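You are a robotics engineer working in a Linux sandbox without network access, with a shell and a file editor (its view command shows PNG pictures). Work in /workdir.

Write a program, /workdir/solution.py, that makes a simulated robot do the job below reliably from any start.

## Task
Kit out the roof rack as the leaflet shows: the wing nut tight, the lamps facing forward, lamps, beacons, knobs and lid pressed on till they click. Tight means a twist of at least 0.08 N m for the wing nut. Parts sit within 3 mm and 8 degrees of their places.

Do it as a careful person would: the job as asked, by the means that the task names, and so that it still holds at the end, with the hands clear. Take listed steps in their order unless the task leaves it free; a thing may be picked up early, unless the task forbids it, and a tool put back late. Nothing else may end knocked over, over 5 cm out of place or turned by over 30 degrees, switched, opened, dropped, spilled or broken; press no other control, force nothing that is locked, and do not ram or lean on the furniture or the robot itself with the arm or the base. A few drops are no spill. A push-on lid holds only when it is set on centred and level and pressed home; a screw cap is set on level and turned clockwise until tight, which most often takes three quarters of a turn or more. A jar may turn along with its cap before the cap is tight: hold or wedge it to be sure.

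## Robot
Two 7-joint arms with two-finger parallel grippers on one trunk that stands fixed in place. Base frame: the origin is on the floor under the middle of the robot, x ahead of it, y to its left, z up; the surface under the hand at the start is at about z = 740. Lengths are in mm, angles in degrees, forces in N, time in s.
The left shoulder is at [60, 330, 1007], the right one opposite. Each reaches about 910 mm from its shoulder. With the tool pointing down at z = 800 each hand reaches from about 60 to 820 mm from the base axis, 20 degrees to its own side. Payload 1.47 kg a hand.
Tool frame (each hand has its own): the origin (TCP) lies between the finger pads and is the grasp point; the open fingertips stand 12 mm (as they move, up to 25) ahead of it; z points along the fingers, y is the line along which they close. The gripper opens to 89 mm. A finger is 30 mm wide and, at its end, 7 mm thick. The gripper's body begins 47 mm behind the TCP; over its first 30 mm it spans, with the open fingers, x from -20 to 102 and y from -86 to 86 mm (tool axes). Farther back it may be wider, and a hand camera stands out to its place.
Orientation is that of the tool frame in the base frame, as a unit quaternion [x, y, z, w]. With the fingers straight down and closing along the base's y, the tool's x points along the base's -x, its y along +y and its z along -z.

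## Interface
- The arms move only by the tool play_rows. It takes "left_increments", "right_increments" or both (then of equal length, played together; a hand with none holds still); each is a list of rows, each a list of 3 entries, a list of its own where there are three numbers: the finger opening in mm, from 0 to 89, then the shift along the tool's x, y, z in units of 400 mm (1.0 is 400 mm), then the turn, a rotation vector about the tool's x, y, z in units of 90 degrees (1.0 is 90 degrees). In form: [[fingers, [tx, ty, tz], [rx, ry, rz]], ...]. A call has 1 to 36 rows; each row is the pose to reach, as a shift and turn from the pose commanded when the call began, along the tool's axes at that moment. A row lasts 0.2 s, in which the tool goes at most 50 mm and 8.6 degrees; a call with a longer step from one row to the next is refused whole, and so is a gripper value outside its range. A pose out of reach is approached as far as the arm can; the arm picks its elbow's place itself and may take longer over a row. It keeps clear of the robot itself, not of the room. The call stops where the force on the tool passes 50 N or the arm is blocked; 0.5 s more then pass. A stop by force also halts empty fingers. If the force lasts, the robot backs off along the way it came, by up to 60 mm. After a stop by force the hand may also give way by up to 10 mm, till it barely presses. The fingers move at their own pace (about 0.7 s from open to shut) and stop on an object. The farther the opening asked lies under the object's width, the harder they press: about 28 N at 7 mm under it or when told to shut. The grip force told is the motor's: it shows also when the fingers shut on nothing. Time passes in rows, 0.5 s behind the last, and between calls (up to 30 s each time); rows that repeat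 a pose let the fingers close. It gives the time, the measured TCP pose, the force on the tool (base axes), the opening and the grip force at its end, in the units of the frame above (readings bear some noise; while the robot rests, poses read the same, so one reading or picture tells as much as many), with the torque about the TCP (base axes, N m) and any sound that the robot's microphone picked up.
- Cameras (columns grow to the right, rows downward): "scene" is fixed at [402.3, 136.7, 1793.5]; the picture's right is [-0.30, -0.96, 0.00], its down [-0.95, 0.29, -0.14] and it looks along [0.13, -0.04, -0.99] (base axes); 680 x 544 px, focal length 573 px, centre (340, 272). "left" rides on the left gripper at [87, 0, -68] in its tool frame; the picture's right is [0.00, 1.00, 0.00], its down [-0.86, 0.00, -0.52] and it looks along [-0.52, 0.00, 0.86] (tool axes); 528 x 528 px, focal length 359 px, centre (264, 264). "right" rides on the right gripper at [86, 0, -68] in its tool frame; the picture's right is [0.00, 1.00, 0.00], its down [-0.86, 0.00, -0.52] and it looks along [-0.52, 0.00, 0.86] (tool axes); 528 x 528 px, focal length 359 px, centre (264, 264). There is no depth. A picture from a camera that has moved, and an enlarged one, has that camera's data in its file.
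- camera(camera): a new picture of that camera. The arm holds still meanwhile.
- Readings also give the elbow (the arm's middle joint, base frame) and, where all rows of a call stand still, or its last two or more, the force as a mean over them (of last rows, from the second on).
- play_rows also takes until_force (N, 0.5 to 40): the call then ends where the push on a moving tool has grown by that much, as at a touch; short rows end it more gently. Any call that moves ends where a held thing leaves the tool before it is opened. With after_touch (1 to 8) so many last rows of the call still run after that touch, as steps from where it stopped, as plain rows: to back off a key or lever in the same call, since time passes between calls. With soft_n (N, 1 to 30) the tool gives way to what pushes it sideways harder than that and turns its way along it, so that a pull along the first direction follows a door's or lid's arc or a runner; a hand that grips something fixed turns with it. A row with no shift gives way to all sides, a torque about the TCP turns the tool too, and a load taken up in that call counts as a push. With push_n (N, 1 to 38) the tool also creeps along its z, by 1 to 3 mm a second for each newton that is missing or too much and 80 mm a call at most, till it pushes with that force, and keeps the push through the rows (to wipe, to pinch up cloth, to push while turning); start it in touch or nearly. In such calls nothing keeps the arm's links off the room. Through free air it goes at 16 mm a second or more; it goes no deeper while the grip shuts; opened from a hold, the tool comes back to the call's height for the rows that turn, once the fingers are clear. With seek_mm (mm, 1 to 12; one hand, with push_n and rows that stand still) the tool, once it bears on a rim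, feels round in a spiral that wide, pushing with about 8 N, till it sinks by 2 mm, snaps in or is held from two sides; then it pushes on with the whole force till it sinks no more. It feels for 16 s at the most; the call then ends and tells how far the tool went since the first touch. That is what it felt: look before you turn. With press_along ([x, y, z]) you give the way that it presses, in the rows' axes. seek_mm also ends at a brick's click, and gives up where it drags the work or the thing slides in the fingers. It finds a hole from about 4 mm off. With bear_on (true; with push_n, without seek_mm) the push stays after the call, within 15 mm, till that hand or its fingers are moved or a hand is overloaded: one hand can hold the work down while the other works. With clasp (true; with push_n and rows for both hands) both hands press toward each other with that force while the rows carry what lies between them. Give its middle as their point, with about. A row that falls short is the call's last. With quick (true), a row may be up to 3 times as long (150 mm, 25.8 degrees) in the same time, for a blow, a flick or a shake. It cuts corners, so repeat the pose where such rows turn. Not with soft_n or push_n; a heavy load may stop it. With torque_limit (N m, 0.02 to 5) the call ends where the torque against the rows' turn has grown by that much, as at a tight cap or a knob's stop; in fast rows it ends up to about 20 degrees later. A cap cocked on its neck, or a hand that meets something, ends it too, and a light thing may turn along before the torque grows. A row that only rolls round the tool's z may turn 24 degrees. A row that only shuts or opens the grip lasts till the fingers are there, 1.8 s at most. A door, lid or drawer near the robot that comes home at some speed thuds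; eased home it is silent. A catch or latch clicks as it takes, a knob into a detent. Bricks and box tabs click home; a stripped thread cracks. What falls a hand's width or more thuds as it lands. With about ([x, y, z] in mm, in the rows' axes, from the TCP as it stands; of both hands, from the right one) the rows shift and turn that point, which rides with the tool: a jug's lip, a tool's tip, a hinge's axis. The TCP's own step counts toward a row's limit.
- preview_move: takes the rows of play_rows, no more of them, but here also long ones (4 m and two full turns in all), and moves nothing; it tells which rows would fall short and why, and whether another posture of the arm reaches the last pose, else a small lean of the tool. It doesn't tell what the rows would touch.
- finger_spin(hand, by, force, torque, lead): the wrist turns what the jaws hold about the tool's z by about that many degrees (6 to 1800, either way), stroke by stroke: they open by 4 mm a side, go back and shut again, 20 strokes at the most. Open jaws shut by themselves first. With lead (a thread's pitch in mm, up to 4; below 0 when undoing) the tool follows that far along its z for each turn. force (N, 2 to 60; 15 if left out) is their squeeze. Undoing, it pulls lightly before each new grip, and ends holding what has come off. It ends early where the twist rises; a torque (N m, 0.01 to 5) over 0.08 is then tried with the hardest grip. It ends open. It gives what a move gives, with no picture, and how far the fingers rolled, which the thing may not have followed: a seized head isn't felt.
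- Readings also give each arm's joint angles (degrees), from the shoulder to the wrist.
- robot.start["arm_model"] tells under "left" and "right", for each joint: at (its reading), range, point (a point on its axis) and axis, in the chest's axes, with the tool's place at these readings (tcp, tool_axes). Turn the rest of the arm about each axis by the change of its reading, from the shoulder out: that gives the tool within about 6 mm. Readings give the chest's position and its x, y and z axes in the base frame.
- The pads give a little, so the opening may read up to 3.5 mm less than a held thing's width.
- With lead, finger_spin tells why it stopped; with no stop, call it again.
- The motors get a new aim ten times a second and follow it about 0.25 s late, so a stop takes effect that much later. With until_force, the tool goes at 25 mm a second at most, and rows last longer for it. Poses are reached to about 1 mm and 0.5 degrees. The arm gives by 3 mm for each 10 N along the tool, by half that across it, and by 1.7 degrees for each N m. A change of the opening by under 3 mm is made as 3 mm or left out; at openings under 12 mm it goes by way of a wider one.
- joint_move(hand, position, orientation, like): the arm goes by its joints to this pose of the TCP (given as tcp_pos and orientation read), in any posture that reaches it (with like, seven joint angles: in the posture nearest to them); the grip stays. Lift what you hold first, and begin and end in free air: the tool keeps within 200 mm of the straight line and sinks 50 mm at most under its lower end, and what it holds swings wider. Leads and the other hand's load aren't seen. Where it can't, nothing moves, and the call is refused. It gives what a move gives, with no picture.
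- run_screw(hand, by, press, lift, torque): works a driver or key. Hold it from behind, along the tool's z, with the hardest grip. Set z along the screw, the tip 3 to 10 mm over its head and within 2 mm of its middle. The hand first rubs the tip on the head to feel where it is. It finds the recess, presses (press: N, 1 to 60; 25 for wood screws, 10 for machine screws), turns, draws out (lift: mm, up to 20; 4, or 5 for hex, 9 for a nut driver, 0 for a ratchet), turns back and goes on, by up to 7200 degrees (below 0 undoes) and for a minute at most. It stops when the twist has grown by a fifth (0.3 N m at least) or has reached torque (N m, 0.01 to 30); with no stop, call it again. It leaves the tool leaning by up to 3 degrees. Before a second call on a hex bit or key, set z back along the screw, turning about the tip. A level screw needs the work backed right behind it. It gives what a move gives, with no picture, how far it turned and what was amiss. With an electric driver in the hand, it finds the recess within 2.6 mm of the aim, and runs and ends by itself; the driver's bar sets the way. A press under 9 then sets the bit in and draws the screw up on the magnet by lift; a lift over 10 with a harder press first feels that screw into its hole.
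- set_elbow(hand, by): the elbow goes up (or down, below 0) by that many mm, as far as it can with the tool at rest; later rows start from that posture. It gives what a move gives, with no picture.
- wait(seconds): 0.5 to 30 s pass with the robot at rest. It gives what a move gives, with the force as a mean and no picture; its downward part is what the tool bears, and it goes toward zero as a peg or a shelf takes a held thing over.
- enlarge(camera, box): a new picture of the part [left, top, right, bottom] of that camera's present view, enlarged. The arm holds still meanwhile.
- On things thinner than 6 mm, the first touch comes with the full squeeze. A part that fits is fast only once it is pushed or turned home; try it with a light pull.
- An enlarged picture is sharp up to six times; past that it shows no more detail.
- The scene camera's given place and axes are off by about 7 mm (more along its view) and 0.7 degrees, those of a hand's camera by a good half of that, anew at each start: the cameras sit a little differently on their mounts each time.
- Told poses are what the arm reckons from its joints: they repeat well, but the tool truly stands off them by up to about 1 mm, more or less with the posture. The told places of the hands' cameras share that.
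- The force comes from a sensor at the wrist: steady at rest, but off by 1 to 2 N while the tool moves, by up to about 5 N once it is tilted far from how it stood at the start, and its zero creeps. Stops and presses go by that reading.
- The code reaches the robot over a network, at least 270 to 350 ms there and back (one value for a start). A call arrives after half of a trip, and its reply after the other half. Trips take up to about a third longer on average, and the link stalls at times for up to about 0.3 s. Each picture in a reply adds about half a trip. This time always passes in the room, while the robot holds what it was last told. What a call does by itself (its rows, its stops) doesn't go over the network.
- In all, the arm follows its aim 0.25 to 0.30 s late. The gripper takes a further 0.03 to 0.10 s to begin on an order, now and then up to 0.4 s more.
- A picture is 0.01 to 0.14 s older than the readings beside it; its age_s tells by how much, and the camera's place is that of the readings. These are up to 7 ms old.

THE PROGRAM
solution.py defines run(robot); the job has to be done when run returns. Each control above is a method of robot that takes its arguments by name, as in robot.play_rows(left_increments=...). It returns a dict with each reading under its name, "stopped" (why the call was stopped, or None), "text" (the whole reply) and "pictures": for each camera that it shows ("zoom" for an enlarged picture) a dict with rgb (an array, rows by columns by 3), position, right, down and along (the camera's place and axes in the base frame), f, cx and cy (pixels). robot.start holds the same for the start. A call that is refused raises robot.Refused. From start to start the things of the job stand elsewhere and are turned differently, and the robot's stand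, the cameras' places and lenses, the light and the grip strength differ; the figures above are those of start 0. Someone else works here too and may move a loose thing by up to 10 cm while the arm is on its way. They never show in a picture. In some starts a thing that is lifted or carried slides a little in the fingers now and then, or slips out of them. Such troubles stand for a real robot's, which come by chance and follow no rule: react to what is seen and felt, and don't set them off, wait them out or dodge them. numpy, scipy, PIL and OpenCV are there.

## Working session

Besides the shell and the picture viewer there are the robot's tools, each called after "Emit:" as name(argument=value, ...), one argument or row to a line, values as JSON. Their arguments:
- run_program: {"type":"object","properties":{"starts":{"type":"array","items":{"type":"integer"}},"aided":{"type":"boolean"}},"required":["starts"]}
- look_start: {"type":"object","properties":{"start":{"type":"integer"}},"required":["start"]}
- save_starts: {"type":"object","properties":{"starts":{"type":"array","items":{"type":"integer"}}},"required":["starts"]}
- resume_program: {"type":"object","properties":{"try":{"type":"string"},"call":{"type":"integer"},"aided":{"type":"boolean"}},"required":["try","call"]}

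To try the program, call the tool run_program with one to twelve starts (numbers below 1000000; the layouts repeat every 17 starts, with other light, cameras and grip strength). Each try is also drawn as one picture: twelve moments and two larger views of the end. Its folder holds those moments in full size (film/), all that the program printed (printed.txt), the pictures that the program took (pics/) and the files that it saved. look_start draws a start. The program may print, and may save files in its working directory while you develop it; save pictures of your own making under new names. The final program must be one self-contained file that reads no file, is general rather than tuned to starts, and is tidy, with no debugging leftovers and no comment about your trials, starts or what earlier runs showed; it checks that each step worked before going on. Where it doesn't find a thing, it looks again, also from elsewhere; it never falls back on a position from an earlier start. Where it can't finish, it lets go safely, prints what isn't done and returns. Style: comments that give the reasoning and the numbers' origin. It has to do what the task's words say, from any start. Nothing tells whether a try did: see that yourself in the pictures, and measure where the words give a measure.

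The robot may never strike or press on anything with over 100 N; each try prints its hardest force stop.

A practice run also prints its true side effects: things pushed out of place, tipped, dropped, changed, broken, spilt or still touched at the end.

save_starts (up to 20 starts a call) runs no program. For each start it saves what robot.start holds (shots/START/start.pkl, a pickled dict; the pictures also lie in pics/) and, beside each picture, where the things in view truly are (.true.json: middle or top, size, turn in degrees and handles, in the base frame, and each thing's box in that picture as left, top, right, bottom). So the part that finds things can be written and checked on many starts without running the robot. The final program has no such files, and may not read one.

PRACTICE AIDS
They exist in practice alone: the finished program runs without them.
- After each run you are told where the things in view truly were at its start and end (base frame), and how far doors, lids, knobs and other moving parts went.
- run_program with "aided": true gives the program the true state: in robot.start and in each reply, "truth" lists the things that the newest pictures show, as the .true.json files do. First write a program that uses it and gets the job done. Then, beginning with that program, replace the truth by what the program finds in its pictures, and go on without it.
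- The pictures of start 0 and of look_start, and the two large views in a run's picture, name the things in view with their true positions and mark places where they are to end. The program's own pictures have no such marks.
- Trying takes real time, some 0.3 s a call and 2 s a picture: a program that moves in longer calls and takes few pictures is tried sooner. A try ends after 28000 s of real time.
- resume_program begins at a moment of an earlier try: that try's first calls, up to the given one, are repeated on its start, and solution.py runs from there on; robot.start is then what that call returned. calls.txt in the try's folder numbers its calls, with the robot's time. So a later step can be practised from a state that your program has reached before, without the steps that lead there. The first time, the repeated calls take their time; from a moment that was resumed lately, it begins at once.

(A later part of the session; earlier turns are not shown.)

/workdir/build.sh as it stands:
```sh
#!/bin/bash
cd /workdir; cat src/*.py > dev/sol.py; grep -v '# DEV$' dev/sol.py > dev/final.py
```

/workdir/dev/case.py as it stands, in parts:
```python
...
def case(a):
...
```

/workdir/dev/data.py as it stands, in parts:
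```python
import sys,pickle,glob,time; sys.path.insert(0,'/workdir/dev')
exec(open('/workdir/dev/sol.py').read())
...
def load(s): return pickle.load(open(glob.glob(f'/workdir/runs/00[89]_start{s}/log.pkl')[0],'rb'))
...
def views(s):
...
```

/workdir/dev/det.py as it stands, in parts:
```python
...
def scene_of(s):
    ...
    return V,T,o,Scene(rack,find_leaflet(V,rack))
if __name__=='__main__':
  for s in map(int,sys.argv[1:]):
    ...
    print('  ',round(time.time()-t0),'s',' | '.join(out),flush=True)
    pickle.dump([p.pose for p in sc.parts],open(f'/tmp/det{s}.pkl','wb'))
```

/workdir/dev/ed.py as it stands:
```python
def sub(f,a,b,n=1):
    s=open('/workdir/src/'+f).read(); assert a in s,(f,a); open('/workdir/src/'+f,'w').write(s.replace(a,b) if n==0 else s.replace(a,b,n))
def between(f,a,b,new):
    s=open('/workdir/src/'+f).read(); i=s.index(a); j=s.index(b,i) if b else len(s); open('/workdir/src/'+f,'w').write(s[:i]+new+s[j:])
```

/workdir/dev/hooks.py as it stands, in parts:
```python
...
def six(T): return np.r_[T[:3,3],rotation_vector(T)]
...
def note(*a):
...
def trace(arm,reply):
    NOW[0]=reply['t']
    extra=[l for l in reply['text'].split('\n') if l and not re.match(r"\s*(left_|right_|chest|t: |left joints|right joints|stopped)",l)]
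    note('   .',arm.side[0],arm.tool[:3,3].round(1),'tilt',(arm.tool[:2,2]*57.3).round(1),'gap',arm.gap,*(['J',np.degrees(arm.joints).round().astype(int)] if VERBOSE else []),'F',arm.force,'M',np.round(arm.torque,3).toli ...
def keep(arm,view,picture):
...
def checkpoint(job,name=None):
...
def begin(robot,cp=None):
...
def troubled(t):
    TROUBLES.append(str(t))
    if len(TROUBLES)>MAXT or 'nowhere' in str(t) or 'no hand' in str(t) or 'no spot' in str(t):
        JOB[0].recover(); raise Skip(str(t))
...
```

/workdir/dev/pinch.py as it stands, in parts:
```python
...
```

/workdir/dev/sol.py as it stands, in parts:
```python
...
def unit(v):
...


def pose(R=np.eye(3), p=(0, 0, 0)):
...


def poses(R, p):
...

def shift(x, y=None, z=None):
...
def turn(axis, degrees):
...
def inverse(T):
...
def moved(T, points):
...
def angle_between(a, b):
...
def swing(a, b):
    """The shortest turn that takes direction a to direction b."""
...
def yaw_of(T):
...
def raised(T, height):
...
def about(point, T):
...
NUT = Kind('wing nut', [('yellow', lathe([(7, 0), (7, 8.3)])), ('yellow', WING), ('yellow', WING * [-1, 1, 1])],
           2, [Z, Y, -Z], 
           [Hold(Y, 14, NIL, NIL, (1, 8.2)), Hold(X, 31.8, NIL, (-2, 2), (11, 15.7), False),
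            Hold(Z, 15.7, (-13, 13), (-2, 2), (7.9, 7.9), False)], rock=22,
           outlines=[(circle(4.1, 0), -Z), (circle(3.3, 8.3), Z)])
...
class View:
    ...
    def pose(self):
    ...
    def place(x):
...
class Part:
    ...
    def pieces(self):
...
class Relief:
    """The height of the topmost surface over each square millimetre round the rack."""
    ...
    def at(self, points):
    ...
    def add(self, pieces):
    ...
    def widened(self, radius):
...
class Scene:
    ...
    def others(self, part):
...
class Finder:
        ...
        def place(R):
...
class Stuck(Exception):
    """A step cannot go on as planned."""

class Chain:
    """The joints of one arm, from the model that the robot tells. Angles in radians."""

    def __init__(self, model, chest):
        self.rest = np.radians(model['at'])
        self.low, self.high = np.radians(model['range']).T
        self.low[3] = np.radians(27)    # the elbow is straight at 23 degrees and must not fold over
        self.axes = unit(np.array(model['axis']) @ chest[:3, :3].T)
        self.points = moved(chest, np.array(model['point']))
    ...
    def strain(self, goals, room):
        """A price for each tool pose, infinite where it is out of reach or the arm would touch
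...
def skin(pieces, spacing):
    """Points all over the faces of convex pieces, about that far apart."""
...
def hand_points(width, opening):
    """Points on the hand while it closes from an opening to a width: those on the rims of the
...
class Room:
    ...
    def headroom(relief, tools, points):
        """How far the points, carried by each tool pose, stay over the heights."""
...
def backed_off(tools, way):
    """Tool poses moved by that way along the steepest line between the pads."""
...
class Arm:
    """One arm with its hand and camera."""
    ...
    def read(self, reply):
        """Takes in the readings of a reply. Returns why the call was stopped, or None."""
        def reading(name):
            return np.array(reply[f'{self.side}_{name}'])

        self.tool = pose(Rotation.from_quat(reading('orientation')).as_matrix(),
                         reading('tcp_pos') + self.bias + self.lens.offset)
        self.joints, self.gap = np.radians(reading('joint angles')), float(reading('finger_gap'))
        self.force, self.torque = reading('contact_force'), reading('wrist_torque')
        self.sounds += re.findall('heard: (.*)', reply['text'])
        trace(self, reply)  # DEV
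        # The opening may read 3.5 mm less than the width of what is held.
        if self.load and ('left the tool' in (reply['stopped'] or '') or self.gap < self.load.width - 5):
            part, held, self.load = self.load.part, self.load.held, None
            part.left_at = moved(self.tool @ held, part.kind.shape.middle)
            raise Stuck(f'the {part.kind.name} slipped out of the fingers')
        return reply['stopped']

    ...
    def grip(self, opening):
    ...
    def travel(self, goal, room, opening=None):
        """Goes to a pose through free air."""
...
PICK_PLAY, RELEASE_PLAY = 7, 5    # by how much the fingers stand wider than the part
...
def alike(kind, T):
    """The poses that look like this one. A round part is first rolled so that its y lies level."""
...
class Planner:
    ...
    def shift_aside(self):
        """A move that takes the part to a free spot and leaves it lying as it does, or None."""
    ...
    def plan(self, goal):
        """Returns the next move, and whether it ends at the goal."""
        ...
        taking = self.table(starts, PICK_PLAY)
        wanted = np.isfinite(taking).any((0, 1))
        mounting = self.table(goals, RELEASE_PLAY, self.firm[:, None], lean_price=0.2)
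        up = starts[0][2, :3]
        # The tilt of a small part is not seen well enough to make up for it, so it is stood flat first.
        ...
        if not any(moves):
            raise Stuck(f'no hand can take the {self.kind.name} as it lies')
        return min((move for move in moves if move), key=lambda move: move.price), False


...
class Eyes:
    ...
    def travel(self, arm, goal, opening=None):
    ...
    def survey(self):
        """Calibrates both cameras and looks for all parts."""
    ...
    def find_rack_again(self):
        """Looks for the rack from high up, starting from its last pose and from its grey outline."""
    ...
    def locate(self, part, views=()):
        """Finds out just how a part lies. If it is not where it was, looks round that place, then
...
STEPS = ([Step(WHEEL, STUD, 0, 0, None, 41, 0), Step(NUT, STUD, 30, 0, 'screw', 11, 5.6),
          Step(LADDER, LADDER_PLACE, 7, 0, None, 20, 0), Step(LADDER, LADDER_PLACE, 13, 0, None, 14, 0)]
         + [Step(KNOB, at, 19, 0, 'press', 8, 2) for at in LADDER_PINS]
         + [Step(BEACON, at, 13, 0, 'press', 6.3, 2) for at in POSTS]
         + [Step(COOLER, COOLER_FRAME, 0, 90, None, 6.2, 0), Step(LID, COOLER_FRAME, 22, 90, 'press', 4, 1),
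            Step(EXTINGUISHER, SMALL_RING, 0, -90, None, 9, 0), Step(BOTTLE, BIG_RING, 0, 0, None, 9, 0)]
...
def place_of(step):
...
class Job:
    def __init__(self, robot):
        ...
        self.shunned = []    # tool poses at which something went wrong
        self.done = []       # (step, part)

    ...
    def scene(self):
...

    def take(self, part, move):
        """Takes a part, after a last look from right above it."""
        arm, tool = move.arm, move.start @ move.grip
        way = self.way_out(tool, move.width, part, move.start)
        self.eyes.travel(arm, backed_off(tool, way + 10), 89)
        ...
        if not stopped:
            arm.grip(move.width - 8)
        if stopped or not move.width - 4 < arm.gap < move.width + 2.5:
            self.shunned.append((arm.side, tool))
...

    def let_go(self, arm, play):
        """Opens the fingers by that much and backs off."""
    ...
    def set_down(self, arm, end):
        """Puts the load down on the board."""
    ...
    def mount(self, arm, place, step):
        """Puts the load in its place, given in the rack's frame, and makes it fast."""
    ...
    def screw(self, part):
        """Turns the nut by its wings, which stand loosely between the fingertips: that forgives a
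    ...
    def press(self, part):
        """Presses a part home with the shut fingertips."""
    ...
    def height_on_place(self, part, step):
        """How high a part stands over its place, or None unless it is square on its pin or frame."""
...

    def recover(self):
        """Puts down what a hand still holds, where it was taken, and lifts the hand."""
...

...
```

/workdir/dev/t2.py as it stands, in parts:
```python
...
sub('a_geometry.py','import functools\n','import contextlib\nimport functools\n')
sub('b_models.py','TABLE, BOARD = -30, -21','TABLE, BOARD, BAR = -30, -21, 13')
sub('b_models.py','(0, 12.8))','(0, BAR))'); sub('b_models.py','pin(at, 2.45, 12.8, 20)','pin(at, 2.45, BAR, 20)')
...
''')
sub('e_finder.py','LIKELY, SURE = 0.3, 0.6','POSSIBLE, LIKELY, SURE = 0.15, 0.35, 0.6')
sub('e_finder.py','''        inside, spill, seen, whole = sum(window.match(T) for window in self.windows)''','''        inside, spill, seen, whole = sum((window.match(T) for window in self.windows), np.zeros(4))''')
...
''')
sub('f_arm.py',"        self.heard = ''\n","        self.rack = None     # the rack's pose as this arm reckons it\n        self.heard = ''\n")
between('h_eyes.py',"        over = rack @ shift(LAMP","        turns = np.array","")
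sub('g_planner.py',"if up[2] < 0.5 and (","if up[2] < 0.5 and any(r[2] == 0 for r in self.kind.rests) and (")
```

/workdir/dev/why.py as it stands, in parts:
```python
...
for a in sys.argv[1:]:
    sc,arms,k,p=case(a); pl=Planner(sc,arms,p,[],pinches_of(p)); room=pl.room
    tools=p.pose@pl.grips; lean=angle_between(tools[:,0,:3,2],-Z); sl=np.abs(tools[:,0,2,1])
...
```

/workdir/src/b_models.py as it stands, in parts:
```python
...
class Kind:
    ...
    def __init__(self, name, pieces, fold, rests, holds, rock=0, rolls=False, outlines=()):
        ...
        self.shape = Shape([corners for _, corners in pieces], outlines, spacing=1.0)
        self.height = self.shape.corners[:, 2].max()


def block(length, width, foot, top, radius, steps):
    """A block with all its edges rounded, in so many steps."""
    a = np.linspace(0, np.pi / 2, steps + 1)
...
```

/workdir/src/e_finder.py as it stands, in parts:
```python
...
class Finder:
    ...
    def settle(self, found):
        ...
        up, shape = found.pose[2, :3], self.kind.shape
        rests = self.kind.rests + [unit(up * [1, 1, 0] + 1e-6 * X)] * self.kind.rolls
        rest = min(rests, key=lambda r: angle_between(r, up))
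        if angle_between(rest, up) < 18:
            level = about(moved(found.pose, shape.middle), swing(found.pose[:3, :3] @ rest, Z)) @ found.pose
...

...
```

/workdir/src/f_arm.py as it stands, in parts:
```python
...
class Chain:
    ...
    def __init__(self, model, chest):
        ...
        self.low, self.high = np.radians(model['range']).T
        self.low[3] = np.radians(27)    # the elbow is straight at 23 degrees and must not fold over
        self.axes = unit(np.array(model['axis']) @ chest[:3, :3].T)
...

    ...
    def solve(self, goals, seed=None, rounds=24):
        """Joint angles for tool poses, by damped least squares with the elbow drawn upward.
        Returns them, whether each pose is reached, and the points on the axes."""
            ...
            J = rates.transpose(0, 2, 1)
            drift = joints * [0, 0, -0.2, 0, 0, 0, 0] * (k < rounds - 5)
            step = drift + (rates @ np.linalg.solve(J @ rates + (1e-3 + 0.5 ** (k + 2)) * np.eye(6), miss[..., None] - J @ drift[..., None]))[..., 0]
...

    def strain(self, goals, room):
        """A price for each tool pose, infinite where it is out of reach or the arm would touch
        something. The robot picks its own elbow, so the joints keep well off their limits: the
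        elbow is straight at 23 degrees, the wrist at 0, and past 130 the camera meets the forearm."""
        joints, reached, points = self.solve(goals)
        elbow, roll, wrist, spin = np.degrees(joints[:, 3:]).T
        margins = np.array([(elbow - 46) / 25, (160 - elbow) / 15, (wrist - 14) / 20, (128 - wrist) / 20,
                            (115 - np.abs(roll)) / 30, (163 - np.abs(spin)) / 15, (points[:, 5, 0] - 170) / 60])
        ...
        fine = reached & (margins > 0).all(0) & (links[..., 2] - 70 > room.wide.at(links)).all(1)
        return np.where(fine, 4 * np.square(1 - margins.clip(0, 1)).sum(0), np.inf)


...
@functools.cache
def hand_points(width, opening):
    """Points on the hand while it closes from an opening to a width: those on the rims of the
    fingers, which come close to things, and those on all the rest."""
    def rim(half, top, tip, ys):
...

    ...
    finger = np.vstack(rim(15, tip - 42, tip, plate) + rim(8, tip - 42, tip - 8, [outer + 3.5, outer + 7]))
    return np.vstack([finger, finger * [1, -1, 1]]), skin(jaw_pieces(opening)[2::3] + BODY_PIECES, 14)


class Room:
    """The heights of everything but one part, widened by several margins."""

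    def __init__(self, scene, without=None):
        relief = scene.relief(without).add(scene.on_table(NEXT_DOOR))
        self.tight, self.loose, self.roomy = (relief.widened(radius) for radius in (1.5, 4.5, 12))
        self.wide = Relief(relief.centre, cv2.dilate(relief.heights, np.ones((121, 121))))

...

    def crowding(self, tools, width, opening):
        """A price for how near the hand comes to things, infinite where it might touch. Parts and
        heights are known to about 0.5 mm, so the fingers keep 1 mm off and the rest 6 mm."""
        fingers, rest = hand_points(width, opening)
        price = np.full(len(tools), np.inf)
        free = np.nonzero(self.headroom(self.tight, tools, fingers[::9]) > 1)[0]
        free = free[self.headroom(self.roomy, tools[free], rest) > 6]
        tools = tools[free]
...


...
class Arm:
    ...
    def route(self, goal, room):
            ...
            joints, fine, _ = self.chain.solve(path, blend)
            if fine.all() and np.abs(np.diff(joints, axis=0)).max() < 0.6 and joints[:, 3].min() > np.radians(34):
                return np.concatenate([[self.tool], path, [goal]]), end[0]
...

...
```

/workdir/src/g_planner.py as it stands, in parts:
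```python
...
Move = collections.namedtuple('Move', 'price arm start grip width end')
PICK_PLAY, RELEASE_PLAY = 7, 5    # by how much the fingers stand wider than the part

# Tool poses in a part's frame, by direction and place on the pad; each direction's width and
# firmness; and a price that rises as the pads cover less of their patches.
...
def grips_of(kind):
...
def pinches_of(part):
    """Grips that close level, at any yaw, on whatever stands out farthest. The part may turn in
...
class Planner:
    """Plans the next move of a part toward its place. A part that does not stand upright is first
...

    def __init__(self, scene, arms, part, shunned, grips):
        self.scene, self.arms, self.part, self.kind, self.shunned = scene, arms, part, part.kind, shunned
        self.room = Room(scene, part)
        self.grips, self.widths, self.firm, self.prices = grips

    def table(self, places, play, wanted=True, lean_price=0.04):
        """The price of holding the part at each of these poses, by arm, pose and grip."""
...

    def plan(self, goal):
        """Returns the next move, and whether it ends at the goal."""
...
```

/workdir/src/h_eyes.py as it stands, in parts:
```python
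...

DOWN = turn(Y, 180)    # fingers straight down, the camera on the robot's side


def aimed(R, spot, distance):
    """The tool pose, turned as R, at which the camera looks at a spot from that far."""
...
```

Emit:
resume_program(
  try="012_start0",
  call=72,
  aided=true,
)

```text
start 0: the program ran to its end; ended at 222 s after 20 calls; force stops 0; side effects: none; picture: runs/021_start0/film.png
truly, at the start (base frame, mm): model jerry can middle [422.0, -47.0, 763.0], turned 66.0 degrees; model jerry can middle [532.0, -260.0, 763.0], turned -6.0 degrees; model jerry can middle [589.0, -71.0, 772.0], turned 72.0 degrees; model cooler middle [736.0, 189.0, 762.0], turned -156.0 degrees; model gas bottle middle [688.0, -161.0, 772.0], turned 32.0 degrees; model fire extinguisher middle [786.0, 24.0, 763.0], turned -174.0 degrees; spare wheel middle [780.0, 351.0, 762.0], turned -158.0 degrees; sand ladder middle [547.0, 345.0, 762.0], turned -90.0 degrees; sand ladder middle [547.0, 283.0, 762.0], turned -90.0 degrees; cooler lid middle [698.0, -84.0, 755.0], turned -47.0 degrees; wing nut middle [463.0, 354.0, 755.0], turned 106.0 degrees; ladder knob middle [415.0, 66.0, 746.0], turned 115.0 degrees; ladder knob middle [499.0, 231.0, 755.0], turned 27.0 degrees; beacon middle [468.0, -67.0, 757.0], turned -149.0 degrees; beacon middle [453.0, 267.0, 757.0], turned -132.0 degrees; spot lamp middle [432.0, -100.0, 748.0], turned -164.0 degrees
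truly, at the end (base frame, mm): model jerry can middle [422.0, -47.0, 763.0], turned 66.0 degrees; model jerry can middle [532.0, -260.0, 763.0], turned -6.0 degrees; model jerry can middle [589.0, -71.0, 772.0], turned 72.0 degrees; model cooler middle [736.0, 189.0, 762.0], turned -156.0 degrees; model gas bottle middle [688.0, -161.0, 772.0], turned 32.0 degrees; model fire extinguisher middle [786.0, 24.0, 763.0], turned -174.0 degrees; spare wheel middle [672.0, 98.0, 784.0], turned -98.0 degrees; sand ladder middle [547.0, 345.0, 762.0], turned -90.0 degrees; sand ladder middle [547.0, 283.0, 762.0], turned -90.0 degrees; cooler lid middle [698.0, -84.0, 755.0], turned -47.0 degrees; wing nut middle [463.0, 354.0, 755.0], turned 106.0 degrees; ladder knob middle [415.0, 66.0, 746.0], turned 115.0 degrees; ladder knob middle [499.0, 231.0, 755.0], turned 27.0 degrees; beacon middle [468.0, -67.0, 757.0], turned -149.0 degrees; beacon middle [453.0, 267.0, 757.0], turned -132.0 degrees; spot lamp middle [712.0, -205.0, 757.0], turned -8.0 degrees
```

```bash
cd /workdir; grep TEST runs/021_start0/log.txt | cut -c1-220; grep -rn "gripper_force" runs/0*/printed.txt | head -3; head -c 1500 runs/021_start0/calls.txt
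```

```text
#74 t191 r7 TEST 700 0 [ True] [42. 57.  0. 50.  0. 73. -0.] got [ 54.  60. -28.  50.  25.  75. -10.] [ 0.1 -0.7  1.3 -0.3 -0.   0.5] None 1.8
#75 t192 r8 TEST 712 0 [ True] [42. 63. -0. 39.  0. 78. -0.] got [ 51.  66. -27.  38.  24.  80.  -7.] [ 0.  -0.  -1.5  0.1 -0.  -0.1] None 1.1
#76 t194 r9 TEST 718 0 [ True] [42. 69. -0. 27.  0. 83. -0.] got [ 48.  71. -26.  27.  24.  84.  -5.] [ 0.1  0.   0.6 -0.3 -0.  -0.2] None 1.5
#77 t195 r12 TEST 722 0 [False] [42. 73. -0. 27.  0. 86. -0.] got [ 46.  74. -25.  21.  24.  87.  -4.] [-3.2 -0.   0.7 -0.3  0.1 -0.3] None 1.2
#78 t196 r13 TEST 726 0 [False] [42. 75. -0. 27.  0. 88. -0.] got [ 46.  74. -25.  21.  24.  87.  -4.] [-7.3  0.1  0.4 -0.4  0.  -0.3] None 1.1
#79 t198 r17 TEST 700 10 [ True] [42. 45.  0. 74.  0. 51. -0.] got [ 65.  51. -36.  72.  33.  56. -16.] [ 0.  -0.4  0.6  0.1  0.   0.1] None 1.8
#80 t200 r19 TEST 780 25 [ True] [42. 54.  0. 64.  0. 37. -0.] got [ 61.  59. -32.  62.  38.  42. -17.] [-0.4  1.   0.   0.4 -0.2  0.1] None 2.2
#81 t202 r22 TEST 830 35 [ True] [42. 63.  0. 53.  0. 28. -0.] got [ 56.  67. -29.  51.  40.  34. -17.] [ 1.2 -0.3 -1.5 -0.2  0.  -0.3] None 1.8
#82 t204 r24 TEST 850 35 [ True] [42. 74.  0. 33.  0. 38. -0.] got [ 51.  77. -30.  32.  37.  40. -12.] [-1.  -0.4  1.2 -0.2  0.2  0.4] None 1.5
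#83 t205 r25 TEST 860 35 [False] [42. 86. -0. 27.  0. 47. -0.] got [ 48.  81. -31.  24.  36.  44.  -8.] [-6.2 -0.6 -4.1  0.1  0.1  0.2] None 1.3
#84 t206 r27 TEST 866 35 [False] [42. 70. -0. 39.  0. 36. -0.] got [ 48.  81. -31.  24.  36.  44.  -8.] [-11.6   0.3  -6.9   0.    0.3   0.2] out of reach 1.3
#85 t208 r29 TEST 850 45 [ True] [42. 65.  0. 56.  0. 14. -0.] got [ 56.  69. -26.  53.  46.  20. -24.] [-0.7  1.1 -0.  -0.2 -0.   0.2] None 1.6
#86 t209 r31 TEST 850 55 [ True] [42. 65.  0. 63.  0. -4. -0.] got [ 53.  68. -12.  57.  53.   2. -40.] [ 1.1 -0.4 -0.2  0.2 -0.  -0.2] None 1.3
#87 t210 r33 TEST 850 65 [ True] [ 42.  69.   0.  65.  -0. -18.   0.] got [ 35.  73.  30.  56.  45. -20. -68.] [-0.2 -1.  -0.6  0.  -0.2 -0. ] None 1.4
#88 t212 r36 TEST 800 65 [ True] [ 42.  59.   0.  85.   0. -28.   0.] got [ 20.  70.  48.  78.  30. -34. -68.] [-0.5  1.1  0.6 -0.   0.2  0. ] None 1.8
#89 t215 r39 TEST 800 45 [ True] [42. 53.  0. 79.  0.  3. -0.] got [ 63.  58. -27.  73.  63.  14. -43.] [-1.5 -0.9  1.2 -0.1 -0.2  0.3] None 2.5
#90 t218 r42 TEST 750 60 [ True] [ 42.  49.   0. 100.   0. -29.   0.] got [ 27.  52.  26.  98.  23. -31. -36.] [ 2.3  0.9 -0.5  0.1 -0.  -0. ] None 3.3
#91 t220 r45 TEST 700 30 [ True] [42. 36.  0. 99.  0. 15. -0.] got [ 63.  39. -22.  98.  35.  18. -24.] [-0.3  0.6  0.5  0.   0.4  0. ] None 1.9
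runs/002_start0/printed.txt:1:dict_keys(['stopped', 'text', 't', 'left_tcp_pos', 'left_orientation', 'left_contact_force', 'left_wrist_torque', 'left_finger_gap', 'left_gripper_force', 'left_joint angles', 'left_elbow', 'right_tcp_pos', 'right_orientation', 'right_contact_force', 'right_wrist_torque', 'right_finger_gap', 'right_gripper_force', 'right_joint angles', 'right_elbow', 'chest position', 'chest axes', 'truth', 'pictures', 'arm_model'])
runs/002_start0/printed.txt:8:left_gripper_force: 0.1
runs/002_start0/printed.txt:16:right_gripper_force: 0.1
1 0.2 s camera
2 0.9 s camera
3 6.8 s play_rows
4 8.2 s play_rows
5 13.6 s play_rows
6 15.0 s play_rows
7 15.4 s camera
8 18.9 s play_rows
9 19.3 s camera
10 22.3 s play_rows
11 22.7 s camera
12 26.2 s play_rows
13 26.6 s camera
14 29.9 s play_rows
15 30.3 s camera
16 34.5 s play_rows
17 34.9 s camera
18 40.7 s play_rows
19 45.5 s play_rows
20 45.9 s camera
21 52.2 s play_rows
22 53.5 s play_rows
23 53.9 s camera
24 56.1 s play_rows
25 60.2 s play_rows
26 62.2 s play_rows
27 66.6 s play_rows
28 69.9 s play_rows
29 70.3 s camera
30 73.1 s play_rows
31 73.6 s camera
32 75.8 s play_rows
33 76.3 s camera
34 79.1 s play_rows
35 79.4 s camera
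36 83.6 s play_rows
37 84.0 s camera
38 87.2 s play_rows
39 87.7 s camera
40 92.9 s play_rows
41 93.5 s camera
42 99.7 s play_rows
43 100.0 s camera
44 102.2 s play_rows
45 106.0 s play_rows
46 108.1 s play_rows
47 131.2 s play_rows
48 132.7 s play_rows
49 136.6 s play_rows
50 137.1 s camera
51 137.7 s enlarge
52 143.4 s play_rows
53 145.4 s play_rows
54 145.9 s enlarge
55 153.8 s play_rows
56 154.2 s enlarge
57 156.5 s play_rows
58 159.2 s play_rows
59 160.5 s play_rows
60 162.7 s play_rows
61 165.7 s play_rows
62 166.1 s enlarge
63 168.0 s play_rows
64 169.9 s play_rows
65 174.9 s play_rows
66 176.4 s play_rows
67 178.4 s play_rows
68 180.9 s play_rows
69 181.2 s camera
70 182.2 s enlarge
71 186.4 s play_rows
72 186.8 s enlarge
73 189.6 s play_rows
74 191.4 s play_rows
75 192.5 s play_rows
76 194.0 s play_rows
77 195.2 s play_rows
78 196.3 s
```

```bash
cd /workdir/dev; export OMP_NUM_THREADS=1 OPENBLAS_NUM_THREADS=1; cat > /tmp/e.py <<'E'
import sys; sys.path.insert(0,'/workdir/dev')
from ed import *
sub('f_arm.py',"np.radians(27)    #","np.radians(26)    #")
sub('f_arm.py',"drift = joints * [0, 0, -0.2, 0, 0, 0, 0] * (k < rounds - 5)","drift = (joints + np.radians(20)) * [0, 0, -0.2, 0, 0, 0, 0] * (k < rounds - 5)")
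sub('f_arm.py',"by damped least squares with the elbow drawn upward.","by damped least squares. Like the robot, it keeps the elbow\n        up and 20 degrees to the outside.")
sub('f_arm.py',"""so the joints keep well off their limits: the
        elbow is straight at 23 degrees, the wrist at 0, and past 130 the camera meets the forearm.""","""so the joints keep well off their limits: the
        wrist is straight at 0 degrees, and past 130 the camera meets the forearm.""")
sub('f_arm.py',"[(elbow - 46) / 25, (160 - elbow) / 15, (wrist - 14) / 20,","[(elbow - 31) / 40, (160 - elbow) / 15, (wrist + 15) / 50,")
sub('f_arm.py',"np.where(fine, 4 * np.square","np.where(fine, 7 * np.square")
sub('f_arm.py'," and joints[:, 3].min() > np.radians(34):",":")
E
python /tmp/e.py; ../build.sh; python pinch.py 105_1 106_1 106_7 106_13 107_7 107_12 108_10 110_9 112_1 113_1 113_7 114_15 114_18 115_5 116_1 116_6 116_13; python - <<'E'
from data import *
for s,n in (113,'beacon'),(113,'wing nut'),(105,'wing nut'),(116,'wing nut'),(106,'beacon'):
    V,T,o=views(s); print(s,[(t['centre'],t['tilt'],t.get('yaw')) for t in T if t['name']==n])
E
```

```text
105_1 wing nut [728. -37. 750.] NONE free 5 leans [ 2. 13.] [14.0, 15.7, 19.0, 20.0, 22.0, 23.0, 24.0, 25.0, 26.0, 27.0, 28.0, 29.0, 30.0, 31.0, 31.8, 32.0]
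106_1 wing nut [830. 192. 750.] left 17.0 w 32.0 lean 28.0 1s
106_7 beacon [851.  19. 748.] NONE free 119 leans [ 1. 34.] [15.5, 17.0, 19.0, 21.0, 22.0, 23.0, 24.0, 25.0, 26.0]
106_13 green can [853. -75. 761.] right 22.0 w 43.0 lean 35.0 1s
107_7 beacon [792.  22. 748.] left 20.0 w 16.0 lean 27.0 1s
107_12 red can [800. -48. 748.] right 21.6 w 49.0 lean 20.0 1s
108_10 extinguisher [745. -46. 751.] right 17.4 w 15.0 lean 5.0 1s
110_9 lid [ 775. -117.  754.] right 12.3 w 55.0 lean 25.0 1s
112_1 wing nut [798. 262. 746.] left 17.9 w 31.0 lean 16.0 1s
113_1 wing nut [728. 166. 747.] NONE free 0 leans  [14.0, 15.7, 18.0, 21.0, 24.0, 26.0, 28.0, 30.0, 31.0, 31.8, 32.0]
113_7 beacon [811. 317. 746.] NONE free 0 leans  [15.5, 17.0, 20.0, 22.0, 24.0, 25.0, 26.0]
114_15 lamp [ 638. -297.  747.] NONE free 0 leans  [16.0, 21.5, 22.0, 23.0, 25.0, 26.0, 28.0, 29.0, 30.0, 31.0, 32.0, 33.0]
114_18 lamp [ 575. -291.  752.] right 18.2 w 29.0 lean 1.0 1s
115_5 knob [546. 282. 747.] left 17.5 w 16.0 lean 0.0 1s
116_1 wing nut [777. 102. 750.] NONE free 3 leans [10. 24.] [14.0, 15.7, 19.0, 21.0, 23.0, 25.0, 26.0, 28.0, 29.0, 30.0, 31.0, 31.8, 32.0]
116_6 beacon [733. -91. 756.] right 8.1 w 22.0 lean 0.0 3s
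116_13 green can [ 799. -188.  757.] right 6.8 w 17.0 lean 15.0 1s
113 [([702.0, 394.0, 748.0], 93, 21.0), ([808.0, 317.0, 748.0], 93, 7.0)]
113 [([728.0, 167.0, 748.0], 83, -65.0)]
105 [([729.0, -37.0, 751.0], 116, 153.0)]
116 [([777.0, 103.0, 753.0], 116, 47.0)]
106 [([850.0, 19.0, 748.0], 93, -100.0), ([509.0, -154.0, 757.0], 93, -54.0)]
```

```bash
cd /workdir/dev; export OMP_NUM_THREADS=1 OPENBLAS_NUM_THREADS=1; cat > /tmp/e.py <<'E'
import sys; sys.path.insert(0,'/workdir/dev')
from ed import *
sub('g_planner.py',"""    def plan(self, goal):""","""    def shove(self, way, length):
        \"\"\"How the shut fingers can push the part that way and that far: a price, the arm, and the
        tool poses before and after. They stay 1.5 mm over all else and reach 3 mm down the part.\"\"\"
        part, room, (fingers, rest) = self.part, self.room, hand_points(0, 0)
        ahead = skin(part.pieces(), 3) + np.arange(4, length + 3, 2)[:, None, None] * way
        if (room.tight.at(ahead) > ahead[..., 2] + 2).any():
            return None
        alone = Relief(room.tight.centre, np.full_like(room.tight.heights, self.scene.table)).add(part.pieces()).widened(3)
        steps, options = np.arange(-part.kind.shape.radius - 25, length + 3, 3), []
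        for arm, lean, yaw in itertools.product(self.arms, (0, -15, 15, 28, 38), range(0, 360, 30)):
            R = turn(np.cross(part.middle - arm.chain.shoulder, Z), lean) @ turn(Z, yaw) @ DOWN
            tips = moved(R, fingers)
            low = tips[tips[:, 2] < tips[:, 2].min() + 2].mean(0)
            tools = poses(R[:3, :3], [*part.middle[:2], self.scene.table + 2] - low + steps[:, None] * way)
            depth = -room.headroom(alone, tools, fingers)
            first = max(np.argmax(depth > 0) - 1, 0)
            sweep = slice(first, first + length // 3 + 3)
            lift = max(np.max(1.5 - room.headroom(room.tight, tools[sweep], fingers)),
                       np.max(6 - room.headroom(room.roomy, tools[sweep], rest)))
            bite, ends = depth[sweep].max() - lift, raised(tools[sweep][[0, -1]], lift)
            if bite > 3:
                options.append((30 / bite + arm.chain.strain(ends, room).max(), arm, *ends))
        return min((option for option in options if np.isfinite(option[0])), key=lambda option: option[0], default=None)

    def best_shove(self):
        \"\"\"The shove after which the part is easiest to take, or None.\"\"\"
        shape, options = self.kind.shape, []
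        for length in 15, 30, 60:
            for yaw in range(0, 360, 30):
                way = turn(Z, yaw)[:3, 0]
                shove = self.shove(way, length)
                if shove:
                    middle, later = self.part.middle + length * way, Part(self.kind)
                    rest = self.kind.rest_near(self.part.pose[2, :3])
                    T = shift(length * way) @ about(self.part.middle, swing(self.part.pose[:3, :3] @ rest, Z)) @ self.part.pose
                    later.pose = raised(T, self.scene.ground.at(middle) - moved(T, shape.corners)[:, 2].min())
                    self.grips, self.widths, self.firm, self.prices = pinches_of(later)
                    taking = (self.table(later.pose[None], PICK_PLAY) + self.prices).min()
                    options.append((min(taking, 60 - length / 5) + shove[0], *shove[1:]))
            if options and min(option[0] for option in options) < 30:
                break
        return min(options, key=lambda option: option[0], default=None)

    def plan(self, goal):""")
sub('b_models.py',"""        self.height = self.shape.corners[:, 2].max()
""","""        self.height = self.shape.corners[:, 2].max()

    def rest_near(self, up):
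        return min(self.rests + [unit(up * [1, 1, 0] + 1e-6 * X)] * self.rolls, key=lambda rest: angle_between(rest, up))
""")
sub('e_finder.py',"""        rests = self.kind.rests + [unit(up * [1, 1, 0] + 1e-6 * X)] * self.kind.rolls
        rest = min(rests, key=lambda r: angle_between(r, up))
""","""        rest = self.kind.rest_near(up)
""")
sub('h_eyes.py',"""DOWN = turn(Y, 180)    # fingers straight down, the camera on the robot's side


""","")
sub('g_planner.py',"""stand wider than the part
""","""stand wider than the part
DOWN = turn(Y, 180)               # fingers straight down, the camera on the robot's side
""")
E
python /tmp/e.py; ../build.sh; cat > shove.py <<'E'
from case import *
for a in sys.argv[1:]:
    sc,arms,k,p=case(a); t0=time.time(); pl=Planner(sc,arms,p,[],grips_of(p.kind)); m=pl.best_shove()
    print(a,p.kind.name,m and (round(m[0],1),m[1].side,(m[2][:3,3]-p.middle).round(),(m[3]-m[2])[:3,3].round(),angle_between(m[2][:3,2],-Z).round()),f'{time.time()-t0:.0f}s')
E
python shove.py 105_1 106_7 113_1 113_7 114_15 116_1; python pinch.py 106_6
```

```text
105_1 wing nut (np.float64(19.4), 'right', array([-11.,  30.,  29.]), array([ 10., -18.,   0.]), np.float64(15.0)) 2s
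106_7 beacon (np.float64(63.4), 'left', array([-2., 33., 31.]), array([  0., -36.,   0.]), np.float64(38.0)) 7s
113_1 wing nut (np.float64(16.5), 'left', array([-35.,  20.,  27.]), array([ 18., -10.,   0.]), np.float64(0.0)) 5s
113_7 beacon (np.float64(63.8), 'left', array([-29.,  22.,  22.]), array([ 18., -10.,   0.]), np.float64(38.0)) 4s
114_15 lamp (np.float64(11.8), 'right', array([15., 26., 27.]), array([-10., -18.,   0.]), np.float64(0.0)) 7s
116_1 wing nut None 0s
106_6 beacon [ 509. -154.  757.] left 8.5 w 15.5 lean 10.0 4s
```

```bash
cd /workdir/dev; export OMP_NUM_THREADS=1 OPENBLAS_NUM_THREADS=1; cat > /tmp/e.py <<'E'
import sys; sys.path.insert(0,'/workdir/dev')
from ed import *
sub('g_planner.py',"""        ahead = skin(part.pieces(), 3) + np.arange(4, length + 3, 2)[:, None, None] * way
        if (room.tight.at(ahead) > ahead[..., 2] + 2).any():
            return None
""","""        ahead = skin(part.pieces(), 3) + np.arange(0, length + 3, 2)[:, None, None] * way
        blocked = np.sum(room.tight.at(ahead) > ahead[..., 2] + 3, 1)
        if blocked.max() > blocked[0] or blocked[-1] > blocked[0] / 2:
            return None
""")
sub('g_planner.py',"hand_points(0, 0)","hand_points(0, 0, self.room.mesh)")
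sub('g_planner.py',"np.max(6 - room.headroom","np.max(room.margin - room.headroom")
sub('g_planner.py',"min(taking, 60 - length / 5) + shove[0]","min(taking, np.linalg.norm(middle - shove[1].chain.shoulder) / 10) + shove[0]")
sub('g_planner.py',"""    def __init__(self, scene, arms, part, shunned, grips):""","""    def __init__(self, scene, arms, part, shunned, cornered=False):""")
sub('g_planner.py',"""Room(scene, part)
        self.grips, self.widths, self.firm, self.prices = grips
""","""Room(scene, part, 6 if cornered else 14)
        self.grips, self.widths, self.firm, self.prices = pinches_of(part) if cornered else grips_of(part.kind)
""")
sub('f_arm.py',"def hand_points(width, opening):","def hand_points(width, opening, mesh=14):")
sub('f_arm.py',"and those on all the rest.","and those on all the rest, a mesh apart.")
sub('f_arm.py',"BODY_PIECES, 14)","BODY_PIECES, mesh)")
sub('f_arm.py','''widened by several margins."""

    def __init__(self, scene, without=None):
''','''widened by several margins. A finer mesh of points
    on the hand takes longer to check, and lets it come closer."""

    def __init__(self, scene, without=None, mesh=14):
        self.mesh, self.margin = mesh, 0.43 * mesh
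''')
sub('f_arm.py',"(1.5, 4.5, 12))","(1.5, 4.5, mesh - 2))")
sub('f_arm.py',"""so the fingers keep 1 mm off and the rest 6 mm.\"\"\"
        fingers, rest = hand_points(width, opening)""","""so the fingers keep 1 mm off.\"\"\"
        fingers, rest = hand_points(width, opening, self.mesh)""")
sub('f_arm.py',"tools[free], rest) > 6]","tools[free], rest) > self.margin]")
E
python /tmp/e.py; ../build.sh; sed -i 's/,grips_of(p.kind))/)/; s/,pinches_of(p))/,True)/' plan.py case.py pinch.py why.py; sed -i 's/,grips_of(p.kind))/,True)/' shove.py
python pinch.py 105_1 106_7 113_1 113_7 114_15 116_1;  python shove.py 105_1 106_7 113_1 113_7 114_15 116_1
```

```text
105_1 wing nut [728. -37. 750.] NONE free 7 leans [ 2. 18.] [14.0, 15.7, 19.0, 20.0, 22.0, 23.0, 24.0, 25.0, 26.0, 27.0, 28.0, 29.0, 30.0, 31.0, 31.8, 32.0]
106_7 beacon [851.  19. 748.] left 16.4 w 22.0 lean 38.0 2s
113_1 wing nut [728. 166. 747.] NONE free 0 leans  [14.0, 15.7, 18.0, 21.0, 24.0, 26.0, 28.0, 30.0, 31.0, 31.8, 32.0]
113_7 beacon [811. 317. 746.] NONE free 4 leans [ 4. 13.] [15.5, 17.0, 20.0, 22.0, 24.0, 25.0, 26.0]
114_15 lamp [ 638. -297.  747.] NONE free 0 leans  [16.0, 21.5, 22.0, 23.0, 25.0, 26.0, 28.0, 29.0, 30.0, 31.0, 32.0, 33.0]
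116_1 wing nut [777. 102. 750.] left 29.7 w 30.0 lean 10.0 1s
105_1 wing nut (np.float64(17.9), 'right', array([-16.,  31.,  26.]), array([ 10., -18.,   0.]), np.float64(15.0)) 5s
106_7 beacon (np.float64(21.3), 'left', array([-17., -23.,  29.]), array([10., 18.,  0.]), np.float64(38.0)) 10s
113_1 wing nut (np.float64(15.8), 'left', array([-35.,  20.,  27.]), array([ 18., -10.,   0.]), np.float64(0.0)) 7s
113_7 beacon (np.float64(20.0), 'left', array([24., 18., 22.]), array([-18., -10.,   0.]), np.float64(28.0)) 4s
114_15 lamp (np.float64(11.8), 'right', array([15., 26., 27.]), array([-10., -18.,   0.]), np.float64(0.0)) 9s
116_1 wing nut (np.float64(15.8), 'left', array([-20.,  21.,  28.]), array([ 18., -11.,   0.]), np.float64(15.0)) 3s
```

```bash
cd /workdir/dev; export OMP_NUM_THREADS=1 OPENBLAS_NUM_THREADS=1; cat > /tmp/e.py <<'E'
import sys; sys.path.insert(0,'/workdir/dev')
from ed import *
sub('f_arm.py','''class Chain:''','''class Cornered(Stuck):
    """No hand can get at a part, or at its place."""


class Chain:''')
sub('g_planner.py',"""raise Stuck(f'no hand can take the {self.kind.name} as it lies')""","""raise Cornered(f'no hand can take the {self.kind.name} as it lies')""")
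sub('f_arm.py',"""        # The opening may read 3.5 mm less than the width of what is held.
        if self.load and ('left the tool' in (reply['stopped'] or '') or self.gap < self.load.width - 5):""",
"""        # Held things keep the fingers 4.5 mm or more from where they are told to be.
        if self.load and ('left the tool' in (reply['stopped'] or '') or self.gap < self.opening + 2.5):""")
sub('i_job.py','''    def take(self, part, move):
        """Takes a part, after a last look from right above it."""
        arm, tool = move.arm, move.start @ move.grip
''','''    def take(self, part, move, may_turn=False):
        """Takes a part, after a last look from right above it."""
        arm, tool = move.arm, move.start @ move.grip
        least = min(hold.width for hold in part.kind.holds) if may_turn else move.width
''')
sub('i_job.py',"""            arm.grip(move.width - 8)
        if stopped or not move.width - 4 < arm.gap""","""            arm.grip(least - 8)
        # The opening may read 3.5 mm less than the width of what is held.
        if stopped or not least - 4 < arm.gap""")
between('i_job.py',"    def recover(self):",None,'''    def shift_aside(self, part, move):
        self.take(part, move, may_turn=True)
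        self.set_down(move.arm, move.end)

    def shove(self, part, arm, start, end):
        self.eyes.travel(arm, raised(start, part.top - self.scene.table + 15), 0)
        if not arm.move(start, 4, until_force=4):
            arm.move(end, 2, until_force=6)
            # The fingers start 6 mm short of the part.
            way = (arm.tool - start)[:3, 3] * [1, 1, 0]
            part.pose = shift(way - 6 * unit(way)) @ part.pose
        arm.move(raised(arm.tool, 40), 8)

    def make_room(self, spot, part):
        """Takes the loose part that lies nearest to a spot away, if it is within a hand's breadth."""
        near = [(np.linalg.norm((other.middle - spot)[:2]), other) for other in self.scene.others(part) if other.place is None]
        for distance, other in sorted(near, key=lambda pair: pair[0]):
            if distance < 90:
                self.eyes.locate(other)
                move = Planner(self.scene, self.arms, other, self.shunned, cornered=True).shift_aside()
                if move:
                    return self.shift_aside(other, move)
        raise Stuck(f'no room can be made for the {part.kind.name}')

    def free(self, part):
        """Gets a part out of a corner: by a pinch, by a push, or by taking its neighbour away."""
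        planner = Planner(self.scene, self.arms, part, self.shunned, cornered=True)
        move = planner.shift_aside()
        shove = None if move and move.price < 26 else planner.best_shove()
        note('free', part.kind.name, move and (move.price, move.width), shove and shove[0])  # DEV
        if shove and (not move or shove[0] < move.price):
            self.shove(part, *shove[1:])
        elif move:
            self.shift_aside(part, move)
        else:
            self.make_room(part.middle, part)

    def advance(self, part, step):
        """Makes the next move of a loose part toward its place."""
        for other in self.scene.others(part):
            if other.doubted:
                with contextlib.suppress(Stuck):
                    self.eyes.locate(other)
        rack, planner = self.scene.rack, Planner(self.scene, self.arms, part, self.shunned)
        if not planner.reaches(rack @ place_of(step)):
            return self.make_room((rack @ place_of(step))[:3, 3], part)
        move, last = planner.plan(rack @ place_of(step))
        note('move', part.kind.name, move.arm.side, move.price, move.width, last, six(move.start @ move.grip), six(move.end @ move.grip))  # DEV
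        self.take(part, move)
        if last:
            self.mount(move.arm, inverse(rack) @ move.end, step)
        else:
            self.set_down(move.arm, move.end)

    def work_on(self, part, step):
        """Looks at a part and does what it needs next. Returns whether the step is done."""
        if self.scene.rack_doubted:
            self.eyes.find_rack_again()
        self.eyes.locate(part)
        height = self.height_on_place(part, step)
        if height is not None and height < 2.5 and (part.fast or not step.fixing):
            part.place = place_of(step) @ turn(Z, (part.kind is NUT) * yaw_of(inverse(self.scene.rack) @ part.pose))
            return True
        if height is not None and height < step.lead - 2 and step.fixing:
            self.screw(part) if step.fixing == 'screw' else self.press(part)
        else:
            self.advance(part, step)
        return False

    def recover(self):
        """Puts down what a hand still holds, where it was taken, and lifts the hand."""
        arm = self.eyes.working
        if arm.load:
            with contextlib.suppress(Stuck):
                arm.move(raised(arm.tool, 45), 8)
                self.eyes.travel(arm, backed_off(arm.load.taken, 40))
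                arm.move(arm.load.taken, 3, until_force=3)
                self.let_go(arm, PICK_PLAY)
        arm.move(raised(arm.tool, 30), 10)

    def do(self, step, first=None):
        """Does one step. Of like parts the farthest goes first, since the rack grows higher."""
        loose = sorted((part for part in self.scene.parts if part.kind is step.kind and part.place is None),
                       key=lambda part: (part is not first, 0 if part.pose is None else -part.middle[0]))
        cornered = []
        for _ in range(14):
            part = loose[0]
            try:
                checkpoint(self)  # DEV
                if part in cornered:
                    cornered.remove(part)
                    self.free(part)
                elif self.work_on(part, step):
                    self.done[step] = part
                    return
            except Cornered:
                note('cornered')  # DEV
                # Another of its kind may lie better, and taking that one may make room.
                cornered.append(part)
                loose.append(loose.pop(0))
            except Stuck as trouble:
                print(f'{trouble}; trying again')
                note('TROUBLE', trouble)  # DEV
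                troubled(trouble)  # DEV
                self.recover()
        raise Stuck(f'the {step.kind.name} would not go in its place')
''')
sub('i_job.py',"self.done = []       # (step, part)","self.done = {}       # the part that was used for each step")
sub('g_planner.py',"""    def plan(self, goal):
""","""    def mounting(self, goals):
        return self.table(goals, RELEASE_PLAY, self.firm[:, None], lean_price=0.2)

    def reaches(self, goal):
        return np.isfinite(self.mounting(alike(self.kind, goal))).any()

    def plan(self, goal):
""")
sub('g_planner.py',"mounting = self.table(goals, RELEASE_PLAY, self.firm[:, None], lean_price=0.2)\n        up","mounting = self.mounting(goals)\n        up")
E
python /tmp/e.py; ../build.sh; sed -i "s/'gap',arm.gap,/'gap',arm.gap,reply[arm.side+'_gripper_force'],/; s/len(TROUBLES)>MAXT or 'nowhere' in str(t) or 'no hand' in str(t) or 'no spot' in str(t)/len(TROUBLES)>MAXT or 'nowhere' in str(t)/" hooks.py
cat > plan.py <<'E'
from det import *
class R: pass
def setup(s):
    V,T,o,sc=scene_of(s)
    for p,P in zip(sc.parts,pickle.load(open(f'/tmp/det{s}.pkl','rb'))): p.pose=P
    r=R(); r.start=pickle.load(open(f'/workdir/shots/{s%17}/start.pkl','rb'))
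    return sc,[Arm(r,h) for h in('left','right')]
def land(sc,p,T):
    kind=p.kind; rest=kind.rest_near(T[2,:3]); sh=angle_between(rest,T[2,:3])
    P=about(moved(T,kind.shape.middle),swing(T[:3,:3]@rest,Z))@T; p.pose=shift(0,0,sc.ground.at(moved(P,kind.shape.middle))-moved(P,kind.shape.corners)[:,2].min())@P
    return f" {'up' if rest[2]==1 else 'lay'}{sh:.0f}]"
def simulate(sc,arms,k,p,verbose=True):
    step=STEPS[k]; kind=step.kind; goal=sc.rack@place_of(step); t0=time.time(); first=p.pose
    out=f'{k} {kind.name} {moved(inverse(sc.station),p.middle)[:2].round()} t{angle_between(p.pose[:3,2],Z):.0f}:'; n=0; worst=0
    for n in range(1,7):
        try: m,fin=Planner(sc,arms,p,[]).plan(goal)
        except Cornered:
            pl=Planner(sc,arms,p,[],True); m=pl.shift_aside(); sh=None if m and m.price<26 else pl.best_shove(); worst=99
            if sh and (not m or sh[0]<m.price):
                way=(sh[3]-sh[2])[:3,3]; out+=f' [shove {sh[0]:.0f}'+land(sc,p,shift(way-6*unit(way))@p.pose)
            elif m: out+=f' [pinch {m.price:.0f}'+land(sc,p,m.end)
            else: out+=' STUCK'; break
            continue
        except Stuck as e: out+=' STUCK '+str(e); worst=999; break
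        a,b=m.start@m.grip,m.end@m.grip; worst=max(worst,m.price)
        out+=f' [{m.arm.side[0]} {m.price:.0f} w{m.width:.0f} {angle_between(a[:3,2],-Z):.0f}>{angle_between(b[:3,2],-Z):.0f}'
        if fin: out+=']'; break
        out+=land(sc,p,m.end)
    p.pose=goal; p.place=place_of(step)
    return out+f' {time.time()-t0:.0f}s',n,worst
if __name__=='__main__':
  for s in map(int,sys.argv[1:]):
    sc,arms=setup(s); print('==',s,s%17,sc.rack[:2,3]); N=0; t1=time.time()
    for k,step in enumerate(STEPS):
        p=sorted([p for p in sc.parts if p.kind is step.kind and p.place is None],key=lambda p:0 if p.pose is None else -p.middle[0])[0]
        if p.pose is None: print(k,'missing'); p.place=place_of(step); p.pose=sc.rack@p.place; continue
        pickle.dump(([(q.pose,q.place) for q in sc.parts],sc.parts.index(p)),open(f'/tmp/case{s}_{k}.pkl','wb'))
        out,n,worst=simulate(sc,arms,k,p); N+=n
        if worst>58 or n>3: print(out,flush=True)
    print('moves',N,round(time.time()-t1),'s',flush=True)
E
cd ..; cat > solution.py <<'E'
exec(open('/workdir/dev/sol.py').read()); exec(open('/workdir/dev/hooks.py').read())
def run(robot):
    s=int(os.getcwd().split('start')[-1]); job=begin(robot); job.eyes.survey()
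    steps(job,{3:[0,1,6,15],11:[0,1,6,16],4:[0,1,6,13],12:[15,16,17,18]}[s%17])
E
```

```text
(no output)
```

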